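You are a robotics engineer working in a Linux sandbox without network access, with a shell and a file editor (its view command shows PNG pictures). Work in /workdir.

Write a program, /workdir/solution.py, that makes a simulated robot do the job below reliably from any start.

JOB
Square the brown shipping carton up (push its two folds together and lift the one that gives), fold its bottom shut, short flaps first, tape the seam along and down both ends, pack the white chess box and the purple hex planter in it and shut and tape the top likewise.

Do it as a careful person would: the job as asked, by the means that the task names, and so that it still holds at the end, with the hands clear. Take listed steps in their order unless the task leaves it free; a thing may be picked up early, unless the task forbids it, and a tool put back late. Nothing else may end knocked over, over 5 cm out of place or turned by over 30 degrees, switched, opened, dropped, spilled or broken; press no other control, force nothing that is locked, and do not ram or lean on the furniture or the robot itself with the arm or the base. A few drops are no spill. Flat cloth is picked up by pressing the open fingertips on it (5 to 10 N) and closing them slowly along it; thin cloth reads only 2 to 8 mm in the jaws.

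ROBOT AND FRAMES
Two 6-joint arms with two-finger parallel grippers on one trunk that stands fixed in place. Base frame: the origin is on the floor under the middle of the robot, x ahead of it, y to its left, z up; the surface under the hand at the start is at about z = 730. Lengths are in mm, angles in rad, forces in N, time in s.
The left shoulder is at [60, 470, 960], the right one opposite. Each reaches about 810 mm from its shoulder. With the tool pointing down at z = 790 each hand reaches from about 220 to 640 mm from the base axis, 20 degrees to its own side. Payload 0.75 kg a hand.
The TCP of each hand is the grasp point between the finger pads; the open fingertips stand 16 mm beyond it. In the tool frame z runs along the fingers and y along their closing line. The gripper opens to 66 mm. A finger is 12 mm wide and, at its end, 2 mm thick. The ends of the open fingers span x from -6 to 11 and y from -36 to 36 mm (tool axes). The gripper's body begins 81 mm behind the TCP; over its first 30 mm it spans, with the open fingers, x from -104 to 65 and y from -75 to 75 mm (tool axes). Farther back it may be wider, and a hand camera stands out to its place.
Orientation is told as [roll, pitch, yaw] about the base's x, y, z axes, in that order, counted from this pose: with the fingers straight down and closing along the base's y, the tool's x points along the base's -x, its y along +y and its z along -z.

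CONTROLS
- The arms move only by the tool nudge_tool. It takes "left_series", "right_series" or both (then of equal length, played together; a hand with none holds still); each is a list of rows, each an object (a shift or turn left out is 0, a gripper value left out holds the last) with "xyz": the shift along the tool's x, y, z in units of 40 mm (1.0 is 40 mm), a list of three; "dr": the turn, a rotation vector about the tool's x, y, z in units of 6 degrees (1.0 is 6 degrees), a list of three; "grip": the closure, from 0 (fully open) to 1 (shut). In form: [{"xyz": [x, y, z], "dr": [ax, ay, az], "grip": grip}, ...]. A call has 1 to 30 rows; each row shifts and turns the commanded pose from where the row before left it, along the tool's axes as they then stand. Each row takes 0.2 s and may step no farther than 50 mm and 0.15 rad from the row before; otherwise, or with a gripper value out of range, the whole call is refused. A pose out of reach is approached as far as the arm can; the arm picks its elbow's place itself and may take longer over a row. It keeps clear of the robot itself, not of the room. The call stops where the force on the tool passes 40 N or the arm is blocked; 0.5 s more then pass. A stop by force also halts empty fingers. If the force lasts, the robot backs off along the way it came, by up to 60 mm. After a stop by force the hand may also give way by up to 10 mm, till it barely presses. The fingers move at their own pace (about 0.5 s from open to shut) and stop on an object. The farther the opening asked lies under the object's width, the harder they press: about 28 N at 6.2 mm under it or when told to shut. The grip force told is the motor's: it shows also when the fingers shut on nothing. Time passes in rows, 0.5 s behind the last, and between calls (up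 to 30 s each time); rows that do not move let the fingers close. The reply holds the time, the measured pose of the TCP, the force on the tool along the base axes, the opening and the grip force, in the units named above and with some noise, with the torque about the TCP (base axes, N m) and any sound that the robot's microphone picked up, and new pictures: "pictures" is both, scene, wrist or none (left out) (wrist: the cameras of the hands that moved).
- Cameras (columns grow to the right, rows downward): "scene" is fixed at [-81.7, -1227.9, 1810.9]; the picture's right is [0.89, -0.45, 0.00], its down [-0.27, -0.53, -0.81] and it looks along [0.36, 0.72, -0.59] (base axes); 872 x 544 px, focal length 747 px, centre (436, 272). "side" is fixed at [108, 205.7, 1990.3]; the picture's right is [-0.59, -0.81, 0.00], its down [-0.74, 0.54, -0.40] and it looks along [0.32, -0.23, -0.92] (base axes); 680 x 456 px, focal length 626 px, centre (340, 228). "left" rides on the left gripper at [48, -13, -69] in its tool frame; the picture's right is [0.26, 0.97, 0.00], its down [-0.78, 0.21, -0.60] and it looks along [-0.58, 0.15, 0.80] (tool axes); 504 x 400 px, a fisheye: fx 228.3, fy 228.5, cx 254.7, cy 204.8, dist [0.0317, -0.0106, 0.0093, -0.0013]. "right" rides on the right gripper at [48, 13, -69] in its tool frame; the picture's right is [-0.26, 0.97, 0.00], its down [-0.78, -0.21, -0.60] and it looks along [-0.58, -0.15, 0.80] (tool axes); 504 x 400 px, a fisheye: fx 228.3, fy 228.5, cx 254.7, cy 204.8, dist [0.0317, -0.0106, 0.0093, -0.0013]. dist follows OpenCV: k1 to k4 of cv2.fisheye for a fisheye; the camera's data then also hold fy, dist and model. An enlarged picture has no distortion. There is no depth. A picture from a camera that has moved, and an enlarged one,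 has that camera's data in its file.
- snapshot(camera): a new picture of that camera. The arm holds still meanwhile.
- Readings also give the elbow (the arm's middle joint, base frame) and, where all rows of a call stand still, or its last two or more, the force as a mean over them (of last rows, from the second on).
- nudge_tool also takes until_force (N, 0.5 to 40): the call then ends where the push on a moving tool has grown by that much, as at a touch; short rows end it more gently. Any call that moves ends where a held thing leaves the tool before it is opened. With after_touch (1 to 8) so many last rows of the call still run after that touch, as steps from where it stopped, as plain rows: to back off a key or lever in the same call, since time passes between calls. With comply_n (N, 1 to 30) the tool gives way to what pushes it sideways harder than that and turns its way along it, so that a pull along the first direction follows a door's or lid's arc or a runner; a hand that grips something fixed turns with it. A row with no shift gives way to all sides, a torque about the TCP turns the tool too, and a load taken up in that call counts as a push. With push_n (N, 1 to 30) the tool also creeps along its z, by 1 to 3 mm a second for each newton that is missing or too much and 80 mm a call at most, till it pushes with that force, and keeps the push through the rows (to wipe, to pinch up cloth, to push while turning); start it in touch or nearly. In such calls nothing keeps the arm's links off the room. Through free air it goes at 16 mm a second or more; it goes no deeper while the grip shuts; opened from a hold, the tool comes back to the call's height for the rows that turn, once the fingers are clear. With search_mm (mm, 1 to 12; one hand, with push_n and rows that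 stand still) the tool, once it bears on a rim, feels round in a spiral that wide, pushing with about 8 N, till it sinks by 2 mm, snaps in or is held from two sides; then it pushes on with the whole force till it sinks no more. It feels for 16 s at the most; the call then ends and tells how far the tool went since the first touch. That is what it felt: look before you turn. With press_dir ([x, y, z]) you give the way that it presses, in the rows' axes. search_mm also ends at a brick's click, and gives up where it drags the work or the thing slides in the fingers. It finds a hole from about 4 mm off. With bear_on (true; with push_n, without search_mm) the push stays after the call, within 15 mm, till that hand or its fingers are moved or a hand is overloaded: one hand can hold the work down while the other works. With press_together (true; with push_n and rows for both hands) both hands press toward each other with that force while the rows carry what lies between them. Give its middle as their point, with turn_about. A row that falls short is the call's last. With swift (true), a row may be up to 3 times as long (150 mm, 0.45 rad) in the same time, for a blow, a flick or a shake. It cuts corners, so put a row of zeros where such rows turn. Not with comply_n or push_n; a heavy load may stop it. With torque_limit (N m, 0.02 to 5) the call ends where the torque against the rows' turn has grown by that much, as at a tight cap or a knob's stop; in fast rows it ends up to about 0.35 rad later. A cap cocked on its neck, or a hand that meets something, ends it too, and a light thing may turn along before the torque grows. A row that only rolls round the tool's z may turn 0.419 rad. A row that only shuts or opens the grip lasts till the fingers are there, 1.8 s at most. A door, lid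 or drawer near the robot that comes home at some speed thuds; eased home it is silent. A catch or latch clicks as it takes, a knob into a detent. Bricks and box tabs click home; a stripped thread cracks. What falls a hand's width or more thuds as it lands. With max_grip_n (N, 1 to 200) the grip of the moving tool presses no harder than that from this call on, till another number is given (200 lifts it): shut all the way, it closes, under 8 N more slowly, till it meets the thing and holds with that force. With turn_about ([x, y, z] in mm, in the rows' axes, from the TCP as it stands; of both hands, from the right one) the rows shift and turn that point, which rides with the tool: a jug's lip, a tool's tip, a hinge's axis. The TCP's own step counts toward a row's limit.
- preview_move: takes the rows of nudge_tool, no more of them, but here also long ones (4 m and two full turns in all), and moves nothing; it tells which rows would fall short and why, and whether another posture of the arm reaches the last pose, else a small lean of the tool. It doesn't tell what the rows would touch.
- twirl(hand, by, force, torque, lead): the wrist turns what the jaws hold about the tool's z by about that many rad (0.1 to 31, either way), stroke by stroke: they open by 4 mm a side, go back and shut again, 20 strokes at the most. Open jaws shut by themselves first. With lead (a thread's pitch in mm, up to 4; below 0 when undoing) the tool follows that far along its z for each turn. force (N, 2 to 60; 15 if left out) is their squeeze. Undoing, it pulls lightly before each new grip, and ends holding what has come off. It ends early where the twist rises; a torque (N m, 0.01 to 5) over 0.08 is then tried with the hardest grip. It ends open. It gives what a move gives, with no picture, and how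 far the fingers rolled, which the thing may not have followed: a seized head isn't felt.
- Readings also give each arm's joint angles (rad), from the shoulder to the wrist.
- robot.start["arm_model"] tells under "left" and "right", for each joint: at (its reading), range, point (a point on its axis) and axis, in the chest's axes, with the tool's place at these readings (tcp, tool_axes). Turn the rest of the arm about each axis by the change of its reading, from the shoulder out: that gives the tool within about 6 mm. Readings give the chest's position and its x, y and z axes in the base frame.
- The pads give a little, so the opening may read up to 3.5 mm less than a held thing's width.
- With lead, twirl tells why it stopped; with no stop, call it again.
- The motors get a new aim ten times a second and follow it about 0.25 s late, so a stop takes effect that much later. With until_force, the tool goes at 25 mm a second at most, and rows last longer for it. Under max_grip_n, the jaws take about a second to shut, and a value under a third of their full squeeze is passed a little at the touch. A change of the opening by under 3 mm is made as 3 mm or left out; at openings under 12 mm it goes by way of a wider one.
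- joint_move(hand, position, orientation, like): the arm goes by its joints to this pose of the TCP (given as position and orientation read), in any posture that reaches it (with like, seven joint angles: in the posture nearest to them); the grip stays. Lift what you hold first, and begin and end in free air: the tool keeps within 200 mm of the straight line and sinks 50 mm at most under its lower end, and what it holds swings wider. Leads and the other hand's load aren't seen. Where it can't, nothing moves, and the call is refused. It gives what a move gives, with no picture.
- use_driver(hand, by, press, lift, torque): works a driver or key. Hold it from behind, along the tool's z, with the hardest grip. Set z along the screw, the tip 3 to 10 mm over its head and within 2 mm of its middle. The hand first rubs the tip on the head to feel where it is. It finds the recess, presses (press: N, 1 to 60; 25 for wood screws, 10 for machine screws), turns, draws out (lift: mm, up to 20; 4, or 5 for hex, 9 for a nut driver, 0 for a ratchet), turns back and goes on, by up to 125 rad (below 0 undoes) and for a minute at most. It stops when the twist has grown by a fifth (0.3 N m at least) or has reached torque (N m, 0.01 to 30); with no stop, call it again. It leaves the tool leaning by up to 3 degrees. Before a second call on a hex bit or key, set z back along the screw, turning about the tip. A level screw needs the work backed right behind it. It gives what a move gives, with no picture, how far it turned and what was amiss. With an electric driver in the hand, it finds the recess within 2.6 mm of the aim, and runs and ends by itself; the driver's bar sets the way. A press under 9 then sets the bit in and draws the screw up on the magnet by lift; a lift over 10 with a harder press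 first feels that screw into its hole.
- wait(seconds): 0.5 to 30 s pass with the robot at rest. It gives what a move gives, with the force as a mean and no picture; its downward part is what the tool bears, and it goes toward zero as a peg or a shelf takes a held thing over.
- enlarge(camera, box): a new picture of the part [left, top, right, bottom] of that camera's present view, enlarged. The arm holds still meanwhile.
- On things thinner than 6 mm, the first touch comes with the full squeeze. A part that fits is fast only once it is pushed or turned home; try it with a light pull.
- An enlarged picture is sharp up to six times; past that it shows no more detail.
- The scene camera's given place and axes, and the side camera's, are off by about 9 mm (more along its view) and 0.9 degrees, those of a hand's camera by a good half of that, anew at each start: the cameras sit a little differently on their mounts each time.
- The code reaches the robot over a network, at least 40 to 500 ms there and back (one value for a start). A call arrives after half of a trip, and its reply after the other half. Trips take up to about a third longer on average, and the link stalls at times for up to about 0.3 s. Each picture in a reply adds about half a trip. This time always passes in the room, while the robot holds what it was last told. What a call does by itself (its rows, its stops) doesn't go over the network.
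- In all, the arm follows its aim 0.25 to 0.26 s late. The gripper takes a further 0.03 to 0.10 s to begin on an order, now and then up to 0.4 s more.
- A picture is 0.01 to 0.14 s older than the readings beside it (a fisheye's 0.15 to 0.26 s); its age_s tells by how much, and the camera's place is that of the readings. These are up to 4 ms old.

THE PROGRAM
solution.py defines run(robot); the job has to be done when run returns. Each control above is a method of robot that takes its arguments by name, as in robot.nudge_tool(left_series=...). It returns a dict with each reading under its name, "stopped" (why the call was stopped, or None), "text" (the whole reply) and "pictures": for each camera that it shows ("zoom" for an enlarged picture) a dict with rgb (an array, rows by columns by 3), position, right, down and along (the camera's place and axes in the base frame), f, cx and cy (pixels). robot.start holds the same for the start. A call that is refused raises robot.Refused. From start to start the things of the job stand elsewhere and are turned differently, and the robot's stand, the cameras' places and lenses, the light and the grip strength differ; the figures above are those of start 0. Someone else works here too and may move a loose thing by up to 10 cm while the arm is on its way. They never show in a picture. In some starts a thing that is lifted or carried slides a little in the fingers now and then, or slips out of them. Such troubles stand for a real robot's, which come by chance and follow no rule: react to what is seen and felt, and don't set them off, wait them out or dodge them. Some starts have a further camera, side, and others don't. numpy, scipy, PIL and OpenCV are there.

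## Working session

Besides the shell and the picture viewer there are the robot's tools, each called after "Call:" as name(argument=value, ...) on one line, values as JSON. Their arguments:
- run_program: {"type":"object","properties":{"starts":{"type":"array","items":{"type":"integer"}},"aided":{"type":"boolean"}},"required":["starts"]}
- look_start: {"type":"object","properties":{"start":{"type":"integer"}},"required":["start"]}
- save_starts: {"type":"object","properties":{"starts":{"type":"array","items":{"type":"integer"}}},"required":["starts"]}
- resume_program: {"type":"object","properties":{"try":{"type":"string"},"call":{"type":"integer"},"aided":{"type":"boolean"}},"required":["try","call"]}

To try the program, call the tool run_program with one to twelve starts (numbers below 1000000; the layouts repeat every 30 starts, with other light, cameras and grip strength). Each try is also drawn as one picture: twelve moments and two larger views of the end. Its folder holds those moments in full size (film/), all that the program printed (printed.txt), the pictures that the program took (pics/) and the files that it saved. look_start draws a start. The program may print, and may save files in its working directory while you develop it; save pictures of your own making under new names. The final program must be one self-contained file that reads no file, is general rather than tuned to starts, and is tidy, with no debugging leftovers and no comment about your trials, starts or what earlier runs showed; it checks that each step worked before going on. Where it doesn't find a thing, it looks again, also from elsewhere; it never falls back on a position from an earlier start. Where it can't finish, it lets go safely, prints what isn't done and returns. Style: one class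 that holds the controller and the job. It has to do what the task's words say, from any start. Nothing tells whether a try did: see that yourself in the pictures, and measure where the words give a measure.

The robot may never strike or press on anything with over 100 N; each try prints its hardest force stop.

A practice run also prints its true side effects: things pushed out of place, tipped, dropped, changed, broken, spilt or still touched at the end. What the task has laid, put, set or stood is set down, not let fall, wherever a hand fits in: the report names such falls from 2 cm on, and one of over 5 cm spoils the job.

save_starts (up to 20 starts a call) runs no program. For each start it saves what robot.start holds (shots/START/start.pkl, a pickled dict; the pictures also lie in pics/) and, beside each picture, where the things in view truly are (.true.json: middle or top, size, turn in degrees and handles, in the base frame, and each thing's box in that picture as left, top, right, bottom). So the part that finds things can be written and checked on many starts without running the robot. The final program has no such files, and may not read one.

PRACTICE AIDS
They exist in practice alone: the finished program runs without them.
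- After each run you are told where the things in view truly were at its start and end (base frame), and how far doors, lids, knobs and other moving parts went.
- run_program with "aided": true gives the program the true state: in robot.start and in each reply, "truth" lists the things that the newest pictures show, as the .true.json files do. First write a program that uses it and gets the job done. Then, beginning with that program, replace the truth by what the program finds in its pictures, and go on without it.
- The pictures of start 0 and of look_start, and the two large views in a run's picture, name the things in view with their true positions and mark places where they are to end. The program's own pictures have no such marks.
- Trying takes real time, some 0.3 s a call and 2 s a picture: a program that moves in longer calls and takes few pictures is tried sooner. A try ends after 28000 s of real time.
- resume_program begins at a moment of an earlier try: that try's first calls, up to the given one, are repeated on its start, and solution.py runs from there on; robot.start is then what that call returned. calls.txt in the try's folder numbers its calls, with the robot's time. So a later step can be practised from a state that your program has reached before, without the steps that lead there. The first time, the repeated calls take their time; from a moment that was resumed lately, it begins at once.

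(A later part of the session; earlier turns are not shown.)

```bash
cd /workdir && cat src/00_head.py src/10_arm.py
```

```text
"""Squares a flat carton, shuts and tapes its bottom, packs it, and shuts and tapes its top.

Lengths are in mm, forces in N; angles are in degrees unless they belong to a joint.
"""
from collections import namedtuple
from contextlib import suppress
from itertools import product
from types import SimpleNamespace

import cv2
import numpy as np
from scipy.spatial import ConvexHull
from scipy.spatial.distance import cdist
from scipy.spatial.transform import Rotation

X, Y, Z = np.eye(3)
LEVEL = np.array([1.0, 1.0, 0.0])
DOWN = np.diag([-1.0, 1.0, -1.0])
HANDS = ("left", "right")
TABLE = 730.0
Unfinished, Slipped = RuntimeError, InterruptedError

# A pose of the TCP, with the closure of the grip and the force with which the hand is to push there.
Way = namedtuple("Way", "p R grip push", defaults=(None, None))
# A convex body in its place, with the weights of log red, green and blue by which it stands out (None: it only hides).
Part = namedtuple("Part", "body p R tint")
# The middle and axes of the carton (x along the long walls, y along the tube), the angle between its walls, and
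# how far its flaps are folded: those at the -y and the +y end, each on the -x, +x, -z and +z wall.
Carton = namedtuple("Carton", "p R angle flaps")


def vec(*values):
    return np.array(values if len(values) > 1 else values[0], float)


def norm(v):
    return float(np.linalg.norm(v))


def unit(v):
    return vec(v) / norm(v)


def sin(degrees):
    return np.sin(np.radians(degrees))


def cos(degrees):
    return np.cos(np.radians(degrees))


def wrap(degrees, period=360.0):
    return (degrees + period / 2) % period - period / 2


def heading(v):
    return float(np.degrees(np.arctan2(v[1], v[0])))


def toward(degrees):
    return vec(cos(degrees), sin(degrees), 0)


def spin(rotation_vector):
    return cv2.Rodrigues(vec(rotation_vector))[0]


def swing(axis, angles):
    """The rotations about a unit axis by any array of angles in rad."""
    K = np.cross(np.eye(3), axis)
    angles = np.asarray(angles)[..., None, None]
    return np.eye(3) + np.sin(angles) * K + (1 - np.cos(angles)) * (K @ K)


def turn(axis, degrees):
    return spin(unit(axis) * np.radians(degrees))


def twist(R):
    return Rotation.from_matrix(R).as_rotvec()


def frame(z, y):
    """The rotation whose z axis is z and whose y axis is as near to y as can be."""
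    z = unit(z)
    y = unit(y - z * (y @ z))
    return np.column_stack([np.cross(y, z), y, z])


def solid(corners, spacing=9.0, above=-np.inf):
    """A convex body: its faces, and points along its edges (above a height) with the two faces that meet at each."""
    hull = ConvexHull(vec(corners))
    samples = []
    for face, (triangle, neighbours) in enumerate(zip(hull.simplices, hull.neighbors)):
        for k, other in enumerate(neighbours):
            sides = hull.equations[[face, other]]
            if other > face and sides[0, :3] @ sides[1, :3] < 0.998:
                a, b = hull.points[np.delete(triangle, k)]
                count = round(norm(b - a) / spacing) if max(a[2], b[2]) > above else 0
                samples += [(a + (b - a) * (i + 0.5) / count, unit(b - a), sides) for i in range(count)]
    points, tangents, sides = map(np.array, zip(*samples))
    return SimpleNamespace(faces=np.unique(hull.equations.round(5), axis=0), half=np.abs(hull.points).max(0), corners=hull.points,
                           points=points, tangents=tangents, sides=sides)


def block(*size):
    return solid(vec(list(product((-0.5, 0.5), repeat=3))) * size)


def hiding(parts):
    return [part._replace(tint=None) for part in parts]


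def prism(radius, height, sides):
    return solid([toward(360 * k / sides) * radius + Z * z * height for k in range(sides) for z in (-0.5, 0.5)])


class CartonPacker:
    """The controller of the two arms, the vision, and the job."""

    # ------------------------------------------------------------------ the arms

    SHOULDER = {"left": vec(60, 470, 960), "right": vec(60, -470, 960)}
    UPPER_ARM, FOREARM, HAND, ELBOW_OFFSET = 305.94, 300.0, 200.0, 0.1974
    JOINT_LOW = vec(-3.054, -1.815, 0.035, -3.054, -1.832, -3.054)
    JOINT_HIGH = vec(3.054, 1.2217, 3.106, 3.054, 2.199, 3.054)
    STIFFNESS = vec(43, 265, 227, 10.4, 37.1, 10.4)  # N m per rad
    FRICTION = vec(4.5, 10, 9.5, 3.5, 3, 6) / 1000  # rad by which a joint trails its aim
    UNBORNE = vec(0, 11, 6, 2, 3, 0)  # weight at the hand that each joint's motor doesn't make up for
    EFFORT = vec(450, 450, 350, 120, 160, 60)  # mm of way that a rad of each joint counts as
    FINGERTIP = vec(4, 0, 16)

    def __init__(self, robot):
        self.robot = robot
        self.reading = dict(robot.start)
        self.sounds = []
        self.errors = {h: np.zeros(12) for h in HANDS}  # of the six joints' readings, and of the camera's mount
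        self.aim = {h: self.forward(h, self.angles(h)) for h in HANDS}
        self.goal = {h: Way(*self.pose(h)) for h in HANDS}
        self.lead = {h: np.zeros(6) for h in HANDS}
        self.trim = {h: np.zeros(3) for h in HANDS}
        self.point = {h: self.FINGERTIP for h in HANDS}
        self.load = {h: None for h in HANDS}
        self.held = {h: np.zeros((0, 4)) for h in HANDS}
        self.carried = {h: None for h in HANDS}
        self.adrift = set(HANDS)
        self.tone = {h: np.zeros(3) for h in HANDS}
        self.things = {}
        self.places, self.grasps = {}, {}
        self.carton = None
        self.pinned = None  # the carton's middle, from the left fingertips while these press on it
        self.gun, self.swivel, self.gun_home = None, 0.0, None
        self.dice = np.random.default_rng(0)

    def links(self, hand, q):
        """The point and axis of each joint, and the pose of the TCP, at these joint angles."""
        side = 1 if hand == "right" else -1
        p, R, joints = self.SHOULDER[hand], np.eye(3), []
        chain = ((side * Z, 0, 0), (Y, self.ELBOW_OFFSET, self.UPPER_ARM), (Y, -self.ELBOW_OFFSET, self.FOREARM),
                 (side * Z, 0, 0), (Y, 0, 0), (side * Z, 0, self.HAND))
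        for angle, (axis, offset, length) in zip(np.moveaxis(q, -1, 0), chain):
            joints.append((p, R @ axis))
            R = R @ (swing(axis, angle + offset) if angle.ndim else spin(axis * (angle + offset)))
            p = p + R[..., 2] * length
        return joints, p, R

    def forward(self, hand, q):
        return self.links(hand, q)[1:]

    def joints(self, hand, p, R):
        """The joint angles for a pose of the TCP, or None where the arm is too short."""
        side = 1 if hand == "right" else -1
        w = p - R[:, 2] * self.HAND - self.SHOULDER[hand]
        bend = (w @ w - self.UPPER_ARM ** 2 - self.FOREARM ** 2) / (2 * self.UPPER_ARM * self.FOREARM)
        if abs(bend) > 0.985:
            return None
        elbow = np.arccos(bend)
        waist = np.arctan2(w[1], w[0])
        pitch = (np.arctan2(np.hypot(w[0], w[1]), w[2])
                 - np.arctan2(self.FOREARM * np.sin(elbow), self.UPPER_ARM + self.FOREARM * bend))
        M = (spin(Z * waist) @ spin(Y * (pitch + elbow))).T @ R
        return vec(side * waist, pitch - self.ELBOW_OFFSET, elbow + self.ELBOW_OFFSET,
                   side * np.arctan2(M[1, 2], M[0, 2]), np.arccos(np.clip(M[2, 2], -1, 1)),
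                   side * np.arctan2(M[2, 1], -M[2, 0]))

    def spare(self, hand, q):
        """How far, in rad, these joint angles stay from their limits, from a straight elbow and from a wrist flip."""
        q = q - self.errors[hand][:6]
        return min((q - self.JOINT_LOW).min(), (self.JOINT_HIGH - q).min(), q[..., 4].min() - 0.15, q[..., 2].min() - 0.4)

    def margin(self, hand, ways):
        """What the joints have to spare along these poses."""
        Q = [self.joints(hand, w[0], w[1]) for w in ways]
        if any(q is None for q in Q):
            return -9.0
        return -1.0 if len(Q) > 1 and np.abs(np.diff(Q, axis=0)).max() > 2.0 else self.spare(hand, vec(Q))

    def choose(self, hand, plans, ignore=None):
        """Of (cost, poses) plans, the poses that are cheapest once joint limits and nearby things are counted."""
        best = (np.inf, None)
        for cost, ways in sorted(plans, key=lambda plan: plan[0]):
            margin = self.margin(hand, ways) if cost < best[0] else -1
            if margin > 0.02:
                cost += 200 * max(0, 0.2 - margin)
                if ignore is not None:
                    gap = self.clearance(hand, vec([self.joints(hand, w.p, w.R) for w in ways]), ignore).min()
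                    cost += 3 * max(0, 12 - gap)
                best = min(best, (cost, ways), key=lambda plan: plan[0])
        if best[1] is None:
            raise Unfinished(f"the {hand} hand has no posture for the next move")
        return best[1]

    def angles(self, hand):
        return np.delete(vec(self.reading[hand + "_joint angles"]), 2)

    def true_angles(self, hand):
        return self.angles(hand) + self.errors[hand][:6]

    def pose(self, hand):
        """Where the TCP truly is, by the readings and their known errors."""
        return self.forward(hand, self.true_angles(hand))

    def tip(self, hand):
        p, R = self.pose(hand)
        return p + R @ self.point[hand]

    def width(self, hand):
        return self.reading[hand + "_width"]

    def call(self, name, **arguments):
        reply = getattr(self.robot, name)(**arguments)
        self.reading.update(reply)
        self.sounds += [line for line in reply.get("text", "").split("\n") if line.startswith("heard")]
        return reply

    def leverage(self, hand, q, point):
        """By how many rad each joint gives for each newton at a point of the tool."""
        joints, p, R = self.links(hand, q)
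        return vec([np.cross(axis, p + R @ point - at) for at, axis in joints]) / 1000 / self.STIFFNESS[:, None]

    def sag(self, hand, q):
        """By how much the joints give under the arm's weight and its load."""
        sag = self.leverage(hand, q, -100 * Z)[:, 2] * self.UNBORNE
        if self.load[hand] is not None:
            sag += self.leverage(hand, q, self.load[hand][0])[:, 2] * self.load[hand][1]
        return sag

    def felt(self, hand):
        """The force with which a hand pushes at its working point, going by how far its soft joints give."""
        q = self.true_angles(hand)
        give = self.joints(hand, *self.aim[hand]) - self.angles(hand) - self.sag(hand, q)
        slopes = self.leverage(hand, q, self.point[hand]) / self.FRICTION[:, None]
        return np.linalg.solve(slopes.T @ slopes + np.eye(3) / 100, slopes.T @ (give / self.FRICTION))

    def between(self, hand, a, b, share, by_joints):
        """The pose that lies this share of the way from a to b."""
        if by_joints:
            qa, qb = self.joints(hand, a.p, a.R), self.joints(hand, b.p, b.R)
            if qa is None or qb is None:
                raise Unfinished(f"the {hand} hand can't reach {b.p.round()}")
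            p, R = self.forward(hand, qa + (qb - qa) * share)
        else:
            p, R = a.p + (b.p - a.p) * share, a.R @ spin(twist(a.R.T @ b.R) * share)
        pushes = [np.zeros(3) if w.push is None else w.push for w in (a, b)]
        return Way(p, R, b.grip, pushes[0] + (pushes[1] - pushes[0]) * share)

    def sample(self, routes, step, by_joints):
        """Cuts the hands' routes into equally many poses that lie at most step apart."""
        poses = {h: [] for h in routes}
        last = {h: self.goal[h] for h in routes}
        for i in range(max(map(len, routes.values()))):
            ends = {h: Way(*route[min(i, len(route) - 1)]) for h, route in routes.items()}
            count = 1
            for h, end in ends.items():
                probe = [self.between(h, last[h], end, k / 6, by_joints) for k in range(7)]
                for a, b in zip(probe, probe[1:]):
                    count = max(count, 6 * norm(b.p - a.p) / step, 6 * norm(twist(a.R.T @ b.R)) / 0.135,
                                6 * norm(b.push - a.push) / 4)
            count = int(np.ceil(count - 1e-6))
            for h, end in ends.items():
                poses[h] += [self.between(h, last[h], end, (k + 1) / count, by_joints) for k in range(count)]
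            last = ends
        return poses

    def aims(self, hand, poses):
        """What has to be commanded for the soft, sticking joints to pass through these poses."""
        before = self.joints(hand, self.goal[hand].p, self.goal[hand].R)
        lead, aims = self.lead[hand], []
        for way in poses:
            q = self.joints(hand, way.p, way.R)
            trimmed = self.joints(hand, way.p + self.trim[hand], way.R)
            if q is None or trimmed is None or np.abs(q - before).max() > 1.2:
                raise Unfinished(f"the {hand} hand can't reach {way.p.round()}")
            lead = np.clip(lead + 4 * (q - before), -self.FRICTION, self.FRICTION)
            aimed = (trimmed - self.errors[hand][:6] + lead + self.sag(hand, q)
                     + self.leverage(hand, q, self.point[hand]) @ way.push)
            limited = np.clip(aimed, self.JOINT_LOW + 0.01, self.JOINT_HIGH - 0.01)
            if np.abs(limited - aimed).max() > 0.08:
                raise Unfinished(f"the {hand} hand can't reach {way.p.round()}")
            aims.append(Way(*self.forward(hand, limited), way.grip))
            before = q
        return aims, lead

    def move(self, left=None, right=None, step=42.0, by_joints=False, **options):
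        """Moves one hand or both through the given poses; tells whether they got to the end."""
        routes = {h: r if isinstance(r, list) else [r] for h, r in zip(HANDS, (left, right)) if r is not None}
        poses = self.sample(routes, step, by_joints)
        planned = {h: self.aims(h, poses[h]) for h in routes}
        rows, reached = {h: [] for h in routes}, []
        last = {h: Way(*self.aim[h]) for h in routes}
        for ends in zip(*(planned[h][0] for h in routes)):
            ends = dict(zip(routes, ends))
            count = int(1 + max(max(norm(e.p - last[h].p) / 49, norm(twist(last[h].R.T @ e.R)) / 0.148)
                                for h, e in ends.items()))
            for k in range(count):
                for h, end in ends.items():
                    a, b = last[h], self.between(h, last[h], end, 1 / (count - k), False)
                    row = {"xyz": (a.R.T @ (b.p - a.p) / 40).tolist(),
                           "dr": (np.degrees(twist(a.R.T @ b.R)) / 6).tolist()}
                    rows[h].append(row if b.grip is None else {**row, "grip": float(b.grip)})
                    last[h] = b
                reached.append(dict(last))
        for first in range(0, len(reached), 30):
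            series = {h + "_series": rows[h][first:first + 30] for h in routes}
            reply = self.call("nudge_tool", **series, **options)
            if reply["stopped"] or "out of reach" in reply["text"] or "fell short" in reply["text"]:
                for h in routes:
                    self.aim[h], self.goal[h] = self.forward(h, self.angles(h)), Way(*self.pose(h))
                    self.lead[h], self.trim[h] = np.zeros(6), np.zeros(3)
                    self.adrift.add(h)
                self.call("wait", seconds=1)
                self.check_hands()
                return False
            for h in routes:
                self.aim[h] = reached[first:first + 30][-1][h][:2]
        for h in routes:
            self.goal[h], self.lead[h] = poses[h][-1], planned[h][1]
        self.check_hands()
        return True

    def anchor(self):
        """Commands a pose in absolute terms for each hand whose aim is no longer known exactly."""
        for hand in sorted(self.adrift):
            p, R = self.aim[hand]
            try:
                self.call("joint_move", hand=hand, position=p.tolist(),
                          orientation=Rotation.from_matrix(R @ DOWN).as_euler("xyz").tolist())
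                self.adrift.discard(hand)
            except self.robot.Refused:
                continue

    def lag(self, hand):
        """How far the hand's working point still is from where it was sent."""
        return self.goal[hand].p + self.goal[hand].R @ self.point[hand] - self.tip(hand)

    def shifted(self, hand, by=(0, 0, 0), grip=None):
        return Way(self.goal[hand].p + vec(by), self.goal[hand].R, grip)

    def grip(self, hand, closure, force=200):
        return self.move(**{hand: self.goal[hand]._replace(grip=closure)}, max_grip_n=force)

    def settle(self, hand, tolerance=2.0, axes=np.eye(3)):
        """Corrects the aim of a hand that is free along these axes till it is where it was sent."""
        for _ in range(3):
            lag = self.lag(hand) @ axes.T @ axes
            if norm(lag) < tolerance:
                return
            self.trim[hand] = np.clip(self.trim[hand] + lag, -15, 15)
            self.move(**{hand: self.goal[hand]})

    def at_tip(self, point, R, grip=None, push=None):
        """The pose that puts the middle of the fingertips at a point."""
        return Way(point - R @ self.FINGERTIP, R, grip, push)

    # ------------------------------------------------------------------ ways through the room

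    # Balls (x, y, z, radius, in the tool's axes) that fill a shut hand; the first four move with the fingers.
    BALLS = vec((3, 4, 0, 16), (3, -4, 0, 16), (0, 22, -42, 25), (0, -22, -42, 25), (0, 58, -90, 25), (0, -58, -90, 25),
                (0, 0, -95, 30), (54, 0, -85, 20), (-82, 0, -105, 34), (-40, 0, -120, 30), (0, 0, -145, 38),
                (0, 0, -200, 45))
    ROOM = {"table": [Part(block(1400, 2000, 200), vec(400, 0, TABLE - 100), np.eye(3), None)],
            "platform": [Part(block(600, 1500, 300), vec(-110, 0, 690), np.eye(3), None)]}

    def balls(self, hand, q, with_load=True):
        """Middles and radii of balls that fill the arm, the hand and what it holds."""
        joints, p, R = self.links(hand, q)
        local = np.vstack([self.BALLS, self.held[hand][:None if with_load else 0]])
        local[:4, 1] += np.sign(local[:4, 1]) * self.width(hand) / 2
        shoulder, elbow, wrist = (joints[k][0] for k in (1, 2, 4))
        arm = [wrist + (elbow - wrist) * share for share in (0.25, 0.5, 0.75, 1)] + [(elbow + shoulder) / 2]
        return (np.concatenate([p[..., None, :] + local[:, :3] @ np.swapaxes(R, -1, -2), np.stack(arm, -2)], -2),
                np.append(local[:, 3], np.full(len(arm), 48)))

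    def clearance(self, hand, q, ignore=()):
        """How far the arm keeps from the room, the things in it and the other arm."""
        middles, radii = self.balls(hand, q)
        other = HANDS[hand == "left"]
        others, other_radii = self.balls(other, self.true_angles(other))
        gaps = [(cdist(middles.reshape(-1, 3), others) - other_radii - 12).min(1).reshape(middles.shape[:-1])]
        for part in (part for name, parts in {**self.ROOM, **self.things}.items() if name not in ignore for part in parts):
            beyond = np.abs((middles - part.p) @ part.R) - part.body.half
            gaps.append(np.linalg.norm(np.maximum(beyond, 0), axis=-1) + np.minimum(beyond.max(-1), 0))
        return (np.min(gaps, 0) - radii).min(-1)

    def route(self, hand, way):
        """Joint angles on a short way to a pose that keeps clear of everything."""
        ends = [self.joints(hand, w.p, w.R) for w in (self.goal[hand], way)]
        if ends[0] is None or ends[1] is None:
            raise Unfinished(f"the {hand} hand can't reach {way.p.round()}")
        first, last = ends
        at_ends = self.clearance(hand, vec(ends))
        shares = np.linspace(0, 1, 9)[1:, None]

        def costs(vias):
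            stops = np.concatenate([np.broadcast_to(first, (len(vias), 1, 6)), vias,
                                    np.broadcast_to(last, (len(vias), 1, 6))], 1)
            q = (stops[:, :-1, None] + np.diff(stops, axis=1)[:, :, None] * shares).reshape(len(vias), -1, 6)
            wanted = np.minimum(32, np.minimum(*(gap - 3 + 0.2 * np.linalg.norm((q - end) * self.EFFORT, axis=-1)
                                                 for gap, end in zip(at_ends, ends))))
            outreach = np.sin(q[..., 1] + self.ELBOW_OFFSET) + np.sin(q[..., 1] + q[..., 2])
            lack = np.maximum(wanted - self.clearance(hand, q), 100 * (0.45 - outreach)).max(1).clip(0)
            return np.linalg.norm(np.diff(stops, axis=1) * self.EFFORT, axis=-1).sum(1) + 60 * lack, lack

        best = first + (last - first) * vec(1 / 3, 2 / 3)[:, None]
        if costs(best[None])[1][0] == 0:
            return [last]
        dice = self.dice
        low, high = np.maximum(self.JOINT_LOW + 0.15, vec(-9, -9, 0.6, -9, 0.3, -9)), self.JOINT_HIGH - 0.15
        for scale in (1, 1, 0.6, 0.4, 0.25, 0.15, 0.1):
            vias = best + scale * (dice.normal(size=(160, 2, 6)) + dice.normal(size=(160, 1, 6))) * 90 / self.EFFORT.clip(200)
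            vias[:20] = vec(ends) + dice.normal(size=(20, 2, 6)) * 0.08 - vec(0, 0.3, 0, 0, 0, 0)
            vias = np.concatenate([best[None], np.clip(vias, low, high)])
            cost, lack = costs(vias)
            best = vias[cost.argmin()]
        if lack[cost.argmin()] > 14:
            raise Unfinished(f"the {hand} hand finds no free way to {way.p.round()}")
        return [*best, last]

    def travel(self, hand, way, step=42.0):
        """Takes a hand to a pose through free air."""
        self.trim[hand] = np.zeros(3)
        for _ in range(3):
            ways = [Way(*self.forward(hand, q), way.grip) for q in self.route(hand, way)]
            if self.move(**{hand: ways}, by_joints=True, step=step):
                return
        raise Unfinished(f"the {hand} hand is held up on its way to {way.p.round()}")
```

```bash
cd /workdir && cat src/20_see.py src/25_shapes.py
```

```text
    # ------------------------------------------------------------------ the cameras

    FIELD = 1.1  # radius of a fisheye's picture, in focal lengths
    CELL = 4.0
    MOUNT = {"left": (vec(47.8, -12.8, -69.4), spin((-0.545, -0.4195, 1.262))),
             "right": (vec(47.8, 12.8, -69.4), spin((-0.449, -0.5824, 1.759)))}
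    FINGER = solid([(-1.35, -0.2, 15), (8.8, -0.2, 15), (-1.35, 1.4, 15), (8.4, 1.4, 15), (-15.1, 3.4, -25),
                    (19, 3.4, -25), (16.8, 17.8, -25), (-11, 17.8, -25)], 4.0, -20)
    KNUCKLE = solid([(-15, 3, -24), (20, 3, -24), (17, 18, -22), (-30, 5, -64), (26, 3, -60), (-12, 18, -22),
                     (21, 38, -32), (21, 47, -48), (22, 47, -75), (-22, 47, -75), (-24, 4, -75), (22, 4, -75)])
    RAIL = Part(block(48, 170, 40), vec(0, 0, -91), np.eye(3), None)
    CARD, WHITE, PURPLE = vec(1, -0.5, -0.5), vec(0.3, -0.15, 0.4), vec(0.2, -0.4, 0.2)
    BLUE, ORANGE, BLACK = vec(-0.4, 0, 0.4), vec(0.5, 0, -0.5), vec(-0.15, -0.15, -0.15)

    @staticmethod
    def project(view, d):
        """Pixels of points given in the camera's axes."""
        radius = np.hypot(d[..., 0], d[..., 1]) + 1e-9
        angle = np.arctan2(radius, d[..., 2])
        return view.centre + view.focal * d[..., :2] * (np.interp(angle, *view.lens) / radius)[..., None]

    @staticmethod
    def pick(image, pixels):
        """Values of an image between its pixels."""
        flat = pixels.reshape(-1, 2).astype(np.float32)
        padded = np.resize(flat, (len(flat) // 256 + 1, 256, 2))
        values = cv2.remap(image, padded, None, cv2.INTER_LINEAR, borderMode=cv2.BORDER_CONSTANT)
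        return values.reshape(-1, *image.shape[2:])[:len(flat)].reshape(*pixels.shape[:-1], *image.shape[2:])

    def camera(self, hand, q, errors=None):
        """Where a hand's camera truly is, and its axes, at these readings of the joints."""
        errors = self.errors[hand] if errors is None else errors
        p, R = self.forward(hand, q + errors[:6])
        eye, axes = self.mount(hand, errors[6:])
        return p + R @ eye, R @ axes

    def mount(self, hand, errors):
        eye, axes = self.MOUNT[hand]
        return eye + errors[:3], spin(errors[3:]) @ axes

    def fingers(self, width, body):
        return [Part(body, Y * side * width / 2, np.diag([1.0, side, 1.0]), self.BLACK) for side in (1, -1)]

    def develop(self, hand, picture):
        """A hand's picture as log colours, with its lens and the readings that belong to it."""
        angles = np.linspace(0, np.pi, 1200)
        bent = angles * (1 + sum(k * np.minimum(angles, 1.3) ** (2 * i + 2) for i, k in enumerate(picture["dist"])))
        view = SimpleNamespace(hand=hand, q=self.angles(hand), width=self.width(hand), lens=(angles, bent),
                               focal=vec(picture["f"], picture["fy"]), centre=vec(picture["cx"], picture["cy"]) - 0.5)
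        view.colour = np.log(cv2.GaussianBlur(np.asarray(picture["rgb"], np.float32), (0, 0), 0.6) + 20)
        own, other = (self.balls(h, self.true_angles(h), with_load=False) for h in (hand, HANDS[hand == "left"]))
        view.arms = [np.concatenate([a[-4:], b]) for a, b in zip(own, other)]
        self.mask(view)
        return view

    def mask(self, view, hand_hides=True):
        """Marks where the picture shows the room, and not the lens's rim or the robot."""
        rows, columns = view.colour.shape[:2]
        d = (np.stack(np.meshgrid(np.arange(1.5, columns, 4), np.arange(1.5, rows, 4)), -1) - view.centre) / view.focal
        radius = np.linalg.norm(d, axis=-1, keepdims=True) + 1e-9
        angle = np.interp(radius, *view.lens[::-1])
        eye, axes = self.mount(view.hand, self.errors[view.hand][6:])
        rays = np.concatenate([d / radius * np.sin(angle), np.cos(angle)], -1) @ axes.T
        clear = radius[..., 0] < self.FIELD
        if hand_hides:
            for part in [self.RAIL, *self.fingers(view.width, self.FINGER), *self.fingers(view.width, self.KNUCKLE)]:
                clear &= np.isinf(self.depths(eye, rays, part))
            place, turned = self.camera(view.hand, view.q)
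            sights = (view.arms[0] - place) @ turned @ axes.T
            clear &= (rays @ sights.T < np.sqrt(np.abs((sights ** 2).sum(1) - view.arms[1] ** 2))).all(-1)
        view.clear = cv2.erode(cv2.resize(np.float32(clear), (columns, rows)), np.ones((3, 3), np.uint8), borderValue=0)

    def peek(self, hand, target, side=Z, distance=270):
        """A picture of a place from about that side of it, taken from a free pose near the hand's present one."""
        eye, axes = self.MOUNT[hand]
        sight, options = frame(axes[:, 2] - 0.3 * axes[:, 1], Y), []
        for _ in range(700):
            back = unit(unit(side) + self.dice.normal(size=3) * self.dice.uniform(0, 0.5))
            R = frame(-back, self.dice.normal(size=3)) @ sight.T
            farther = self.dice.uniform(0, 90)
            q = self.joints(hand, target + back * (distance + farther) - R @ eye, R)
            if q is not None and self.spare(hand, q) > 0.15:
                options.append((900 * norm(back - unit(side)) + 1.5 * farther
                                + norm((q - self.true_angles(hand)) * self.EFFORT), q))
        for _, q in sorted(options, key=lambda option: option[0]):
            if self.clearance(hand, q) > 35:
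                self.travel(hand, Way(*self.forward(hand, q), None if len(self.held[hand]) else 0))
                break
        return self.look(hand)

    def look(self, hand):
        """A picture from a hand, taken once the arm has come to rest."""
        self.call("wait", seconds=0.5)
        return self.develop(hand, self.call("snapshot", camera=hand)["pictures"][hand])

    @staticmethod
    def depths(eye, directions, part):
        """How many lengths of each direction away from the eye the part is met."""
        normals = part.body.faces[:, :3] @ part.R.T
        heights = normals @ (eye - part.p) + part.body.faces[:, 3]
        slopes = directions @ normals.T + 1e-12
        enter = np.where(slopes < 0, -heights / slopes, 0).max(-1)
        leave = np.where(slopes > 0, -heights / slopes, np.inf).min(-1)
        return np.where(enter < leave, enter, np.inf)

    def outline(self, view, camera, parts):
        """The visible points on the parts' contours, with their pixels and the way outward there."""
        eye, axes = camera
        found = []
        for index, (body, p, R, tint) in enumerate(parts):
            if tint is None:
                continue
            local_eye = (eye - p) @ R
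            facing = body.sides[..., :3] @ local_eye + body.sides[..., 3] > 0
            rim = facing[:, 0] != facing[:, 1]
            points, tangents = body.points[rim], body.tangents[rim]
            outward = np.cross(tangents, points - local_eye)
            outward *= (np.sign((outward * body.sides[rim, :, :3].sum(1)).sum(1))
                        / (np.linalg.norm(outward, axis=1) + 1e-9))[:, None]
            found.append((np.full(len(points), index), points, p + points @ R.T - eye, tangents @ R.T, outward @ R.T))
        owner, local, sight, tangent, outward = map(np.concatenate, zip(*found))
        pixel = self.project(view, sight @ axes)
        along = self.project(view, (sight + tangent) @ axes) - pixel
        across = along[:, ::-1] * vec(1, -1) / (np.linalg.norm(along, axis=1)[:, None] + 1e-9)
        across *= np.sign(((self.project(view, (sight + outward) @ axes) - pixel) * across).sum(1))[:, None]
        distance = np.linalg.norm(sight, axis=1)
        near, far = (vec([self.depths(eye, sight + outward * gap, part) for part in parts]) for gap in (0.2, 2.5))
        tints = vec([np.zeros(3) if part.tint is None else part.tint for part in parts])
        inner = np.isfinite(far.min(0)) & (tints[far.argmin(0)] == tints[owner]).all(1)
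        keep = (near.min(0) > 1 - 1.5 / distance) & ~(inner & (far.min(0) < 1 + 4 / distance))
        keep &= self.pick(view.clear, pixel) > 0.99
        return SimpleNamespace(owner=owner[keep], local=local[keep], pixel=pixel[keep], across=across[keep],
                               tint=tints[owner[keep]], inner=inner[keep])

    def match(self, view, camera, parts, reach):
        """Adds to the outline how far outward, within reach, the picture shows an edge, and how clearly."""
        rim = self.outline(view, camera, parts)
        blur = 2 + reach // 8
        steps = np.arange(-reach - blur, reach + blur + 1.0)
        pixels = rim.pixel[:, None] + rim.across[:, None] * steps[:, None]
        weights = np.where(rim.inner[:, None], 1 / 3, rim.tint)
        profile, clear = (self.pick(view.colour, pixels) * weights[:, None]).sum(2), self.pick(view.clear, pixels)
        span = 2 * reach + 1
        contrast = sum(profile[:, blur - k:blur - k + span] - profile[:, blur + k:blur + k + span]
                       for k in range(1, blur + 1)) / blur
        contrast = np.where(rim.inner[:, None], np.abs(contrast), contrast)
        contrast *= np.minimum(clear[:, :span], clear[:, -span:]) > 0.99
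        peak = np.zeros_like(contrast)
        peak[:, 1:-1] = contrast[:, 1:-1] * (contrast[:, 1:-1] >= np.maximum(contrast[:, :-2], contrast[:, 2:]))
        best = np.argmax(np.sqrt(np.maximum(peak, 0)) / (1 + (steps[blur:-blur] / reach) ** 2), 1).clip(1, span - 2)
        before, at, after = (contrast[np.arange(len(best)), best + k] for k in (-1, 0, 1))
        rim.offset = best - reach + np.clip((after - before) / (2 * (2 * at - before - after) + 1e-9), -0.5, 0.5)
        strength = peak[np.arange(len(best)), best]
        rim.trust = np.where(rim.inner, 0.4 * np.clip(strength / 0.1 - 0.4, 0, 1), np.clip(strength / 0.15 - 0.4, 0, 1))
        return rim

    def fit(self, views, stage, guess, spread, reaches=(24, 16, 10, 6, 4, 3)):
        """The parameters at which stage, which gives a camera and parts for each view, best meets the edges."""
        x = vec(guess)
        for reach in reaches:
            rims = [self.match(view, *shown, reach) for view, shown in zip(views, stage(x))]

            def misses(values):
                out = []
                for view, rim, ((eye, axes), parts) in zip(views, rims, stage(values)):
                    p, R = (vec([part[k] for part in parts])[rim.owner] for k in (1, 2))
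                    pixel = self.project(view, (p + np.einsum("nij,nj->ni", R, rim.local) - eye) @ axes)
                    out.append(((pixel - rim.pixel) * rim.across).sum(1) - rim.offset)
                return np.concatenate(out)

            miss, trust = misses(x), np.concatenate([rim.trust for rim in rims])
            slopes = np.column_stack([(misses(x + 0.01 * step) - miss) / 0.01 for step in np.diag(spread)])
            change, away = np.zeros(len(x)), (x - guess) / spread
            for scale in np.geomspace(reach, 0.6 + reach / 8, 6):
                weight = trust / (1 + ((miss + slopes @ change) / scale) ** 2) ** 2 / (1.2 + reach / 8) ** 2
                information = slopes.T @ (slopes * weight[:, None]) + np.eye(len(x))
                change = -np.linalg.solve(information, slopes.T @ (weight * miss) + away)
            x = x + change * spread
        met = (np.abs(miss + slopes @ change) < 2) & (trust > 0.2)
        outer = ~np.concatenate([rim.inner for rim in rims])
        seen_in = np.repeat(np.arange(len(views)), [len(rim.inner) for rim in rims])
        hits, tries = (np.bincount(seen_in[chosen], minlength=len(views)) for chosen in (met & outer, outer))
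        return SimpleNamespace(x=x, doubt=np.sqrt(np.diag(np.linalg.inv(information))) * spread, count=met.sum(),
                               score=2 * met.sum() - len(met),
                               share=hits.sum() / max(tries.sum(), 1), shares=(hits + 8) / (tries + 8))

    def colours(self, views, points):
        """The log colours, less the table's, that the views show at these points; near and steep ones count most."""
        total, weights = 0, 1e-9
        for view in views:
            eye, axes = self.camera(view.hand, view.q)
            pixels, sight = self.project(view, (points - eye) @ axes), eye - points
            weight = (self.pick(view.clear, pixels) > 0.99) * (300 * sight[..., 2] / (sight ** 2).sum(-1)) ** 4
            total = total + (self.pick(view.colour, pixels) - self.tone[view.hand]) * weight[..., None]
            weights = weights + weight
        return total / weights[..., None], weights > 0.01

    def grid(self, height):
        x, y = np.meshgrid(np.arange(160, 900, self.CELL), np.arange(-800, 480, self.CELL), indexing="ij")
        return np.stack([x, y, np.full_like(x, TABLE + height)], -1)

    def learn_tone(self, hand, views):
        """Notes the colour in which a hand's camera shows the table."""
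        colours, seen = self.colours(views, self.grid(0)[15:95, 30:270])
        colours = colours[seen] + self.tone[hand]
        greenness = colours @ vec(-1, 1, 0)
        self.tone[hand] = np.median(colours[greenness >= np.percentile(greenness, 60)], 0)

    def find_patch(self, points, likeness, length, width):
        """Where a rectangle fills a map of likeness (-1 to 1) best, how it is turned, and how well it fills it."""
        reach = np.hypot(length, width) / 2 + 25
        x, y = np.meshgrid(*[np.arange(-(reach // self.CELL), reach // self.CELL + 1) * self.CELL] * 2, indexing="ij")
        found = []
        for yaw in range(0, 180, 5):
            beyond = np.maximum(np.abs(x * cos(yaw) + y * sin(yaw)) - length / 2,
                                np.abs(y * cos(yaw) - x * sin(yaw)) - width / 2)
            inside, ring = beyond < 0, (beyond > 4) & (beyond < 24)
            scores = cv2.filter2D(np.float32(likeness), -1, np.float32(0.6 * inside / inside.sum() - 0.4 * ring / ring.sum()),
                                  borderType=cv2.BORDER_CONSTANT)
            found.append((scores.max(), yaw, points.reshape(-1, 3)[scores.argmax()]))
        score, yaw, p = max(found, key=lambda f: f[0])
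        return p, yaw, score

    # ------------------------------------------------------------------ the things

    LENGTH, WIDTH, FLAP, PLY = 210.0, 140.0, 72.0, 3.8
    WALLS = {WIDTH: block(WIDTH + 2, 93.2, PLY), LENGTH: block(LENGTH + 2, 101, PLY)}
    FLAPS = {WIDTH: block(WIDTH - 4.5, FLAP, PLY), LENGTH: block(LENGTH - 4.5, FLAP, PLY)}
    ROLLER, ROLLER_RADIUS = vec(104.5, -57.5, 29), 13.0
    SHAPES = {
        "chess box": [Part(block(120.5, 52.5, 37), Z * 18.5, np.eye(3), WHITE),
                      Part(block(35, 51, 1), vec(-42.5, 0, 37.5), np.eye(3), BLACK)],
        "planter": [Part(solid([toward(60 * k) * r + Z * z for k in range(6) for r, z in ((21.2, -21), (27.6, 21))], 6.0),
                         Z * 21, np.eye(3), PURPLE)],
        "tape gun": [Part(prism(53.7, 47, 32), Z * 28.5, np.eye(3), ORANGE),
                     Part(prism(53.7, 1, 48), Z * 52.5, np.eye(3), vec(0.4, 0.3, -0.3)),
                     Part(prism(37.2, 0.6, 40), Z * 53.3, np.eye(3), vec(-0.5, -0.1, 0.2)),
                     Part(block(132, 21.5, 28), vec(-125, -26.4, 28), np.eye(3), BLUE),
                     Part(prism(13.5, 53, 8), ROLLER, np.eye(3), BLACK)]}

    def hinges(self, carton):
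        """For each wall its middle, the way outward, its length and half its height."""
        u, v, w = carton.R.T
        d, n = u * cos(carton.angle) + w * sin(carton.angle), w * cos(carton.angle) - u * sin(carton.angle)
        return [(carton.p + shift + out * self.PLY / 2, out, length, half) for shift, out, length, half in (
            (-u * self.LENGTH / 2, n, self.WIDTH, 46.6), (u * self.LENGTH / 2, -n, self.WIDTH, 46.6),
            (-d * self.WIDTH / 2, -w, self.LENGTH, 50.5), (d * self.WIDTH / 2, w, self.LENGTH, 50.5))]

    def panels(self, carton):
        v, parts = carton.R[:, 1], []
        for (middle, out, length, half), folded in zip(self.hinges(carton), np.transpose(carton.flaps)):
            along = np.cross(v, out)
            parts.append(Part(self.WALLS[length], middle, np.column_stack([along, v, out]), self.CARD))
            for end, angle in zip((-v, v), folded):
                reach, face = end * cos(angle) - out * sin(angle), out * cos(angle) + end * sin(angle)
                parts.append(Part(self.FLAPS[length], middle + end * half + reach * self.FLAP / 2,
                                  np.column_stack([along, reach, face]), self.CARD))
        return parts

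    def placed(self, name, p, R):
        return [part._replace(p=p + R @ part.p, R=R @ part.R) for part in self.SHAPES[name]]

    # What each thing is first found by: a patch's colour, its middle in the thing's axes, and its size.
    MARKS = {"carton": ((0.46, 0.08, -0.1), (0, 0, 10), (350, 245)),
             "chess box": ((0.68, 0.5, 0.58), (18, 0, 34), (88, 54)),
             "planter": ((-1.2, -1.9, -1.0), (0, 0, 28), (50, 50)),
             "tape gun": ((-0.35, -0.1, 0.4), (-120, -28, 40), (130, 28))}

    def likeness(self, views, points, colour):
        """How like a colour (-1 to 1) the views show these points; 0 where none shows them."""
        colours, seen = self.colours(views, points)
        metric = np.eye(3) - 0.65 / 3
        return seen * np.clip(3 - 5 * np.linalg.norm((colours - colour) @ metric, axis=-1) / norm(colour @ metric), -1, 1)

    def spot(self, name, views, near=None):
        """The rough places (x, y, yaw) in which a thing may lie, going by the patch of its colour."""
        colour, middle, size = map(vec, self.MARKS[name])
        points = self.grid(middle[2])
        likeness = self.likeness(views, points, colour)
        if near is not None:
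            likeness *= np.linalg.norm((points - near)[..., :2], axis=-1) < 170 + size[0]
        p, yaw, score = self.find_patch(points, likeness, *size)
        yaws = (yaw, yaw + 20, yaw + 40) if name == "planter" else (yaw, yaw + 180)
        return [vec(*(p - turn(Z, a) @ middle)[:2], a) for a in yaws if score > 0.3]

    def locate(self, name, views, near=None):
        """Notes where a thing stands on the table; tells whether the pictures show it."""
        cameras = [self.camera(view.hand, view.q) for view in views]

        def stage(x):
            parts = self.placed(name, vec(x[0], x[1], TABLE + x[3]), turn(Z, x[2]))
            return [(camera, parts) for camera in cameras]

        guesses = self.spot(name, views, near)
        if name in self.places:
            guesses.append((*self.places[name].p[:2], heading(self.places[name].R[:, 0])))
        found = max((self.fit(views, stage, [*guess, 0], vec(12, 12, 12, 1.5), (12, 8, 5, 3)) for guess in guesses),
                    key=lambda f: f.count, default=None)
        if found is None or found.share < 0.55 or found.count < 15:
            return False
        x, y, yaw, _ = found.x
        if name == "planter" and name in self.places:
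            yaw -= 60 * round((yaw - heading(self.places[name].R[:, 0])) / 60)
        self.note(name, vec(x, y, TABLE), turn(Z, yaw))
        return True

    def note(self, name, p, R):
        self.places[name], self.things[name] = Way(p, R), self.placed(name, p, R)

    def find(self, name, hand):
        """Looks for a thing where it was last seen, then from other sides, then all over the table."""
        views = []
        if name in self.places:
            last = self.places[name].p * LEVEL + Z * (TABLE + 20)
            home = unit((self.SHOULDER[hand] - last) * LEVEL)
            for bearing, distance in ((0, 230), (-70, 300), (70, 300)):
                views.append(self.peek(hand, last, Z + 0.4 * turn(Z, bearing) @ home, distance))
                if self.locate(name, views, last):
                    return
        if not self.locate(name, self.survey()):
            raise Unfinished(f"the {name} isn't to be seen")

    def rested(self, carton, height=0.0):
        """The carton let down on the table."""
        lowest = min(part.p[2] - np.abs(part.R[2]) @ part.body.half for part in self.panels(carton))
        return carton._replace(p=carton.p + Z * (TABLE + height - lowest))

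    def note_carton(self, carton):
        self.carton, self.things["carton"] = carton, self.panels(carton)

    def fit_carton(self, views, guess, angle=0.01, flaps=0.01, reaches=(24, 16, 10, 6, 4, 3)):
        """The carton as the views show it; angle and flaps tell how far these may differ from the guess."""
        cameras = [self.camera(view.hand, view.q) for view in views]

        def made(x):
            return self.rested(Carton(guess.p + x[:3], turn(Z, x[3]) @ guess.R, guess.angle + x[4],
                                      guess.flaps + x[5:].reshape(2, 4)), x[2])

        def stage(x):
            parts = self.panels(made(x))
            return [(camera, parts) for camera in cameras]

        spread = np.concatenate([(25, 25, 1, 10, angle), np.broadcast_to(flaps, (2, 4)).ravel()])
        found = self.fit(views, stage, np.zeros(13), spread, reaches)
        found.carton = made(found.x)
        return found
```

```bash
cd /workdir && cat src/30_survey.py src/40_carry.py
```

```text
    # ------------------------------------------------------------------ the survey

    # Joint angles from which the hands look at the table; they differ enough to tell each joint's error.
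    SURVEY = {"left": ((0.96, 0.35, 1.45, -0.64, 1.35, -1.7), (0.86, 0.92, 0.8, -0.08, 0.64, -2.09),
                       (1.3, 0.97, 0.86, -1.24, 0.52, -2.5), (1.27, 0.4, 1.76, -1.21, 0.99, -0.37),
                       (1.27, 0.48, 1.44, 0.44, 0.75, 0.81), (0.75, 0.97, 0.7, 0.83, 1.63, 0.13),
                       (0.61, 0.78, 1.24, 1.18, 1.41, -0.17)),
              "right": ((0.72, 0.89, 0.81, -0.12, 1.36, 2.46), (1.21, 0.01, 2.11, -0.23, 1.37, 0.42),
                        (0.98, 0.11, 2.55, -2.64, 0.78, -1.41), (1.06, 0.84, 1.16, -1.08, 1.62, -1.55),
                        (0.08, 0, 2.31, -0.38, 0.43, -1.54), (-0.02, 0, 2.03, -0.74, 0.66, -2.12),
                        (-0.13, 0.54, 1.63, 0.82, 1.87, -0.18))}
    ERROR_SPREAD = vec(0.02, 0.02, 0.02, 0.05, 0.05, 0.035, 7, 7, 7, 0.01, 0.01, 0.01)
    FLAT_MIDDLE = TABLE + 6.3

    def park(self, hand):
        self.travel(hand, Way(self.SHOULDER[hand] + vec(270, 0, 90), DOWN, 0))

    def survey(self):
        views = []
        self.park("right")
        for hand in HANDS:
            for q in self.SURVEY[hand]:
                self.travel(hand, Way(*self.forward(hand, vec(q) + self.errors[hand][:6]), 0))
                views.append(self.look(hand))
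            self.park(hand)
        return views

    def flat(self, x, y, yaw):
        return Carton(vec(x, y, self.FLAT_MIDDLE), turn(Z, yaw), 2.0, np.zeros((2, 4)))

    def face_slots(self, views, place):
        """Turns a flat's place by half a turn where its dark slots lie on the other side of its middle."""
        flat = self.flat(*place)
        slots = vec([[(side * 35 + x, y, 5) for x in range(-6, 7) for y in (-105, -90, -75, -60, 60, 75, 90, 105)]
                     for side in (-1, 1)])
        depth = np.zeros(2)
        for view in views:
            colours, seen = self.colours([view], flat.p + slots @ flat.R.T)
            light, seen = colours.mean(-1).reshape(2, 13, 8), seen.reshape(2, 13, 8).all(1)
            depth += ((light.max(1) - light.min(1)) * seen).sum(1)
        return place + vec(0, 0, 180 * (depth[1] > depth[0]))

    def calibrate(self, views):
        """Finds the errors of the joints' readings and of the cameras' mounts, and where the flat lies."""
        own = []
        for hand in HANDS:
            taken = [view for view in views if view.hand == hand]
            mean = SimpleNamespace(**vars(taken[0]))
            mean.colour = np.log(np.mean([np.exp(view.colour) for view in taken], 0))
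            self.mask(mean, hand_hides=False)
            own.append(mean)
            self.errors[hand][6:] = self.fit(
                [mean], lambda x: [(self.mount(hand, x), self.fingers(mean.width, self.FINGER))], np.zeros(6),
                self.ERROR_SPREAD[6:], (32, 24, 16, 10, 6, 4)).x
            for view in taken:
                self.mask(view)
            self.learn_tone(hand, taken)

        def stage(x):
            errors, panels = {"left": x[:12], "right": x[12:24]}, self.panels(self.flat(*x[24:]))
            return ([(self.camera(view.hand, view.q, errors[view.hand]), panels) for view in views]
                    + [(self.mount(view.hand, errors[view.hand][6:]), self.fingers(view.width, self.FINGER))
                       for view in own])

        places = self.spot("carton", views)
        if not places:
            raise Unfinished("the flat carton isn't to be seen")
        place = places[0]
        for reaches, slack in (((48, 40, 32, 24, 16, 10, 6), vec([1] * 6 + [0.1] * 6)), ((8, 6, 4, 3, 3), 1)):
            spread = np.concatenate([self.ERROR_SPREAD * slack, self.ERROR_SPREAD * slack, (40, 40, 15)])
            found = self.fit(views + own, stage, np.concatenate([*self.errors.values(), place]), spread, reaches)
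            self.errors = {"left": found.x[:12], "right": found.x[12:24]}
            place = self.face_slots(views, found.x[24:])
        for hand in HANDS:
            self.goal[hand] = Way(*self.pose(hand))
        return self.flat(*place), found

    def take_stock(self):
        """Looks the table over, calibrates the arms and finds the things."""
        self.anchor()
        self.things = {"back of the table": [Part(block(300, 540, height), vec(x, -215, TABLE + height / 2), np.eye(3), None)
                                             for x, height in ((785, 90), (840, 280))],
                       "unseen things": [Part(block(900, 1800, 60), vec(450, 0, TABLE + 30), np.eye(3), None)]}
        for _ in range(3):
            views = self.survey()
            flat, found = self.calibrate(views)
            if found.share > 0.8 and found.shares.min() > 0.55:
                break
        else:
            raise Unfinished("the pictures of the flat carton don't agree")
        self.note_carton(flat)
        for name in self.SHAPES:
            if not self.locate(name, views):
                self.find(name, "left")
        del self.things["unseen things"]

    # ------------------------------------------------------------------ taking and carrying

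    # The opening at which the fingers hold each thing, and how hard they may press it.
    HOLDS = {"chess box": (51, 18), "planter": (44, 12), "tape gun": (22, 200)}

    @staticmethod
    def holding(place, grip):
        """The hand's pose for a thing in this place; grip is that pose in the thing's axes."""
        return Way(place.p + place.R @ grip.p, place.R @ grip.R)

    def holds(self, hand, name):
        return abs(self.width(hand) - self.HOLDS[name][0]) < 8

    def take(self, name, hand, grips, ahead):
        """Grasps a thing by the (cost, grip) that best suits it and the places that ahead lists for it."""
        for _ in range(6):
            place = self.places[name]
            plans = []
            for cost, grip in grips:
                way = self.holding(place, grip)
                plans += [(cost + more, [Way(way.p - way.R[:, 2] * 55, way.R, 0), way]
                           + [self.holding(later, grip) for later in places]) for more, places in ahead(place)]
            above, way, *later = self.choose(hand, plans, (name, "table", "carton"))
            grip = Way((way.p - place.p) @ place.R, place.R.T @ way.R)
            self.travel(hand, above)
            if not self.locate(name, [self.look(hand)], place.p):
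                self.find(name, hand)
                continue
            now = self.holding(self.places[name], grip)
            if norm(now.p - way.p) > 15 or norm(twist(now.R.T @ way.R)) > 0.15:
                continue
            self.move(**{hand: Way(now.p - now.R[:, 2] * 36, now.R)})
            self.settle(hand)
            if self.move(**{hand: now}, step=12):
                self.grip(hand, 1, self.HOLDS[name][1])
                if self.holds(hand, name):
                    self.bear(name, hand, grip)
                    self.grasps[name] = grip
                    return grip, later
            self.let_go(hand)
            self.find(name, hand)
        raise Unfinished(f"the {name} can't be grasped")

    def bear(self, name, hand, grip):
        """Notes that a thing now rides with a hand."""
        self.things.pop(name, None)
        self.carried[hand] = name
        balls = []
        for part in self.SHAPES[name]:
            half = part.body.half
            radius, count = np.sort(half)[1] + 3, int(np.ceil(half.max() / np.sort(half)[1]))
            along = part.R[:, half.argmax()] * max(half.max() - radius * 0.7, 0)
            balls += [(*((part.p + along * share - grip.p) @ grip.R), radius)
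                      for share in (np.linspace(-1, 1, count) if count > 1 else [0])]
        self.held[hand] = vec(balls)

    def see_held(self, name, hand, view, grip, spread, turns=((0, 0),)):
        """How a thing lies in a hand, where it swivels, twists and slides; None if the picture doesn't show it."""
        camera = self.mount(hand, self.errors[hand][6:])

        def made(x):
            return Way(grip.p + x[:3], spin(np.radians(x[3:])) @ grip.R)

        def stage(x):
            p, R = made(x)[:2]
            return [(camera, self.placed(name, -p @ R, R.T))]

        found = max((self.fit([view], stage, vec(0, 0, 0, 0, *turned), vec(spread), (32, 24, 16, 10, 6, 4, 3))
                     for turned in turns), key=lambda found: found.count)
        self.last = found
        return made(found.x) if found.share > 0.45 else None

    def emptied(self, hand):
        self.carried[hand], self.held[hand], self.load[hand], self.point[hand] = None, np.zeros((0, 4)), None, self.FINGERTIP

    def check_hands(self):
        """Raises Slipped where the fingers have shut on the thing that they were carrying."""
        for hand, name in self.carried.items():
            if name and self.width(hand) < self.HOLDS[name][0] - 12:
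                self.note(name, self.pose(hand)[0] * LEVEL + Z * TABLE, self.places[name].R)
                self.emptied(hand)
                log("SLIP", name, self.pose(hand)[0], self.reading["clock"])
                raise Slipped(f"the {name} has slipped out of the {hand} hand")

    def let_go(self, hand, back=55):
        self.emptied(hand)
        self.grip(hand, 0)
        self.move(**{hand: self.shifted(hand, -self.goal[hand].R[:, 2] * back)}, step=20)

    def clear_table(self):
        """Moves the two things that are to be packed to either side of the room that the hands need."""
        names = sorted(("chess box", "planter"), key=lambda name: self.places[name].p[0])
        spots = dict(zip(names, (vec(290, 195, TABLE), vec(510, 195, TABLE))))
        if norm(self.places[names[1]].p - spots[names[0]]) < norm(self.places[names[0]].p - spots[names[1]]):
            names.reverse()
        for name, other in (names, names[::-1]):
            for _ in range(6):
                place = self.places[name]
                if norm(place.p - spots[name]) < 25 and (name == "planter" or abs(place.R[0, 0]) < 0.3):
                    break
                try:
                    self.shift(name, "left", spots[name], self.places[other].p)
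                except Unfinished:
                    self.park("left")
                    self.shift(name, "right", spots[name], self.places[other].p)
                    self.park("right")
            else:
                raise Unfinished(f"the {name} can't be moved aside")

    def shift(self, name, hand, spot, obstacle):
        """Carries a thing to a spot close above the table; where that is out of reach, a little toward the middle."""
        yaws, offsets = ((0, 180), (0, -30, 30)) if name == "chess box" else (range(0, 360, 60), (0,))
        grips = [(abs(tilt) + 3 * abs(lean) + abs(offset) / 2,
                  Way(vec(offset, 0, 29 + abs(lean) / 3), turn(Z, yaw) @ turn(Y, tilt) @ turn(X, lean) @ DOWN))
                 for yaw in yaws for offset in offsets for tilt in range(-48, 49, 12) for lean in range(-20, 21, 10)]

        def ahead(place):
            across = wrap(90 - heading(place.R[:, 0]), 180)
            turns = (across, across - 180 * np.sign(across)) if name == "chess box" else (0, -40, 40)
            nearer = place.p + 70 * unit(vec(400, 130, TABLE) - place.p)
            for cost, end, by in [(abs(by) / 10, spot, by) for by in turns] + [(300, nearer, 0)]:
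                line = place.p + (end - place.p) * np.linspace(0, 1, 7)[:, None]
                lift = Z * (48 if np.linalg.norm(line[1:] - obstacle, axis=1).min() < 95 else 16)
                yield cost, [*(Way(p + lift, turn(Z, by * k / 6) @ place.R) for k, p in enumerate(line)),
                             Way(end + Z, turn(Z, by) @ place.R)]

        grip, ways = self.take(name, hand, grips, ahead)
        with suppress(Slipped):
            if self.move(**{hand: ways[:-1]}, step=25):
                self.move(**{hand: ways[-1]}, step=10)
        p, R = self.pose(hand)
        self.note(name, (p - R @ grip.R.T @ grip.p) * LEVEL + Z * TABLE, turn(Z, heading(R @ grip.R[0])))
        self.let_go(hand)
        if not self.locate(name, [self.look(hand)], self.places[name].p):
            self.find(name, hand)
```

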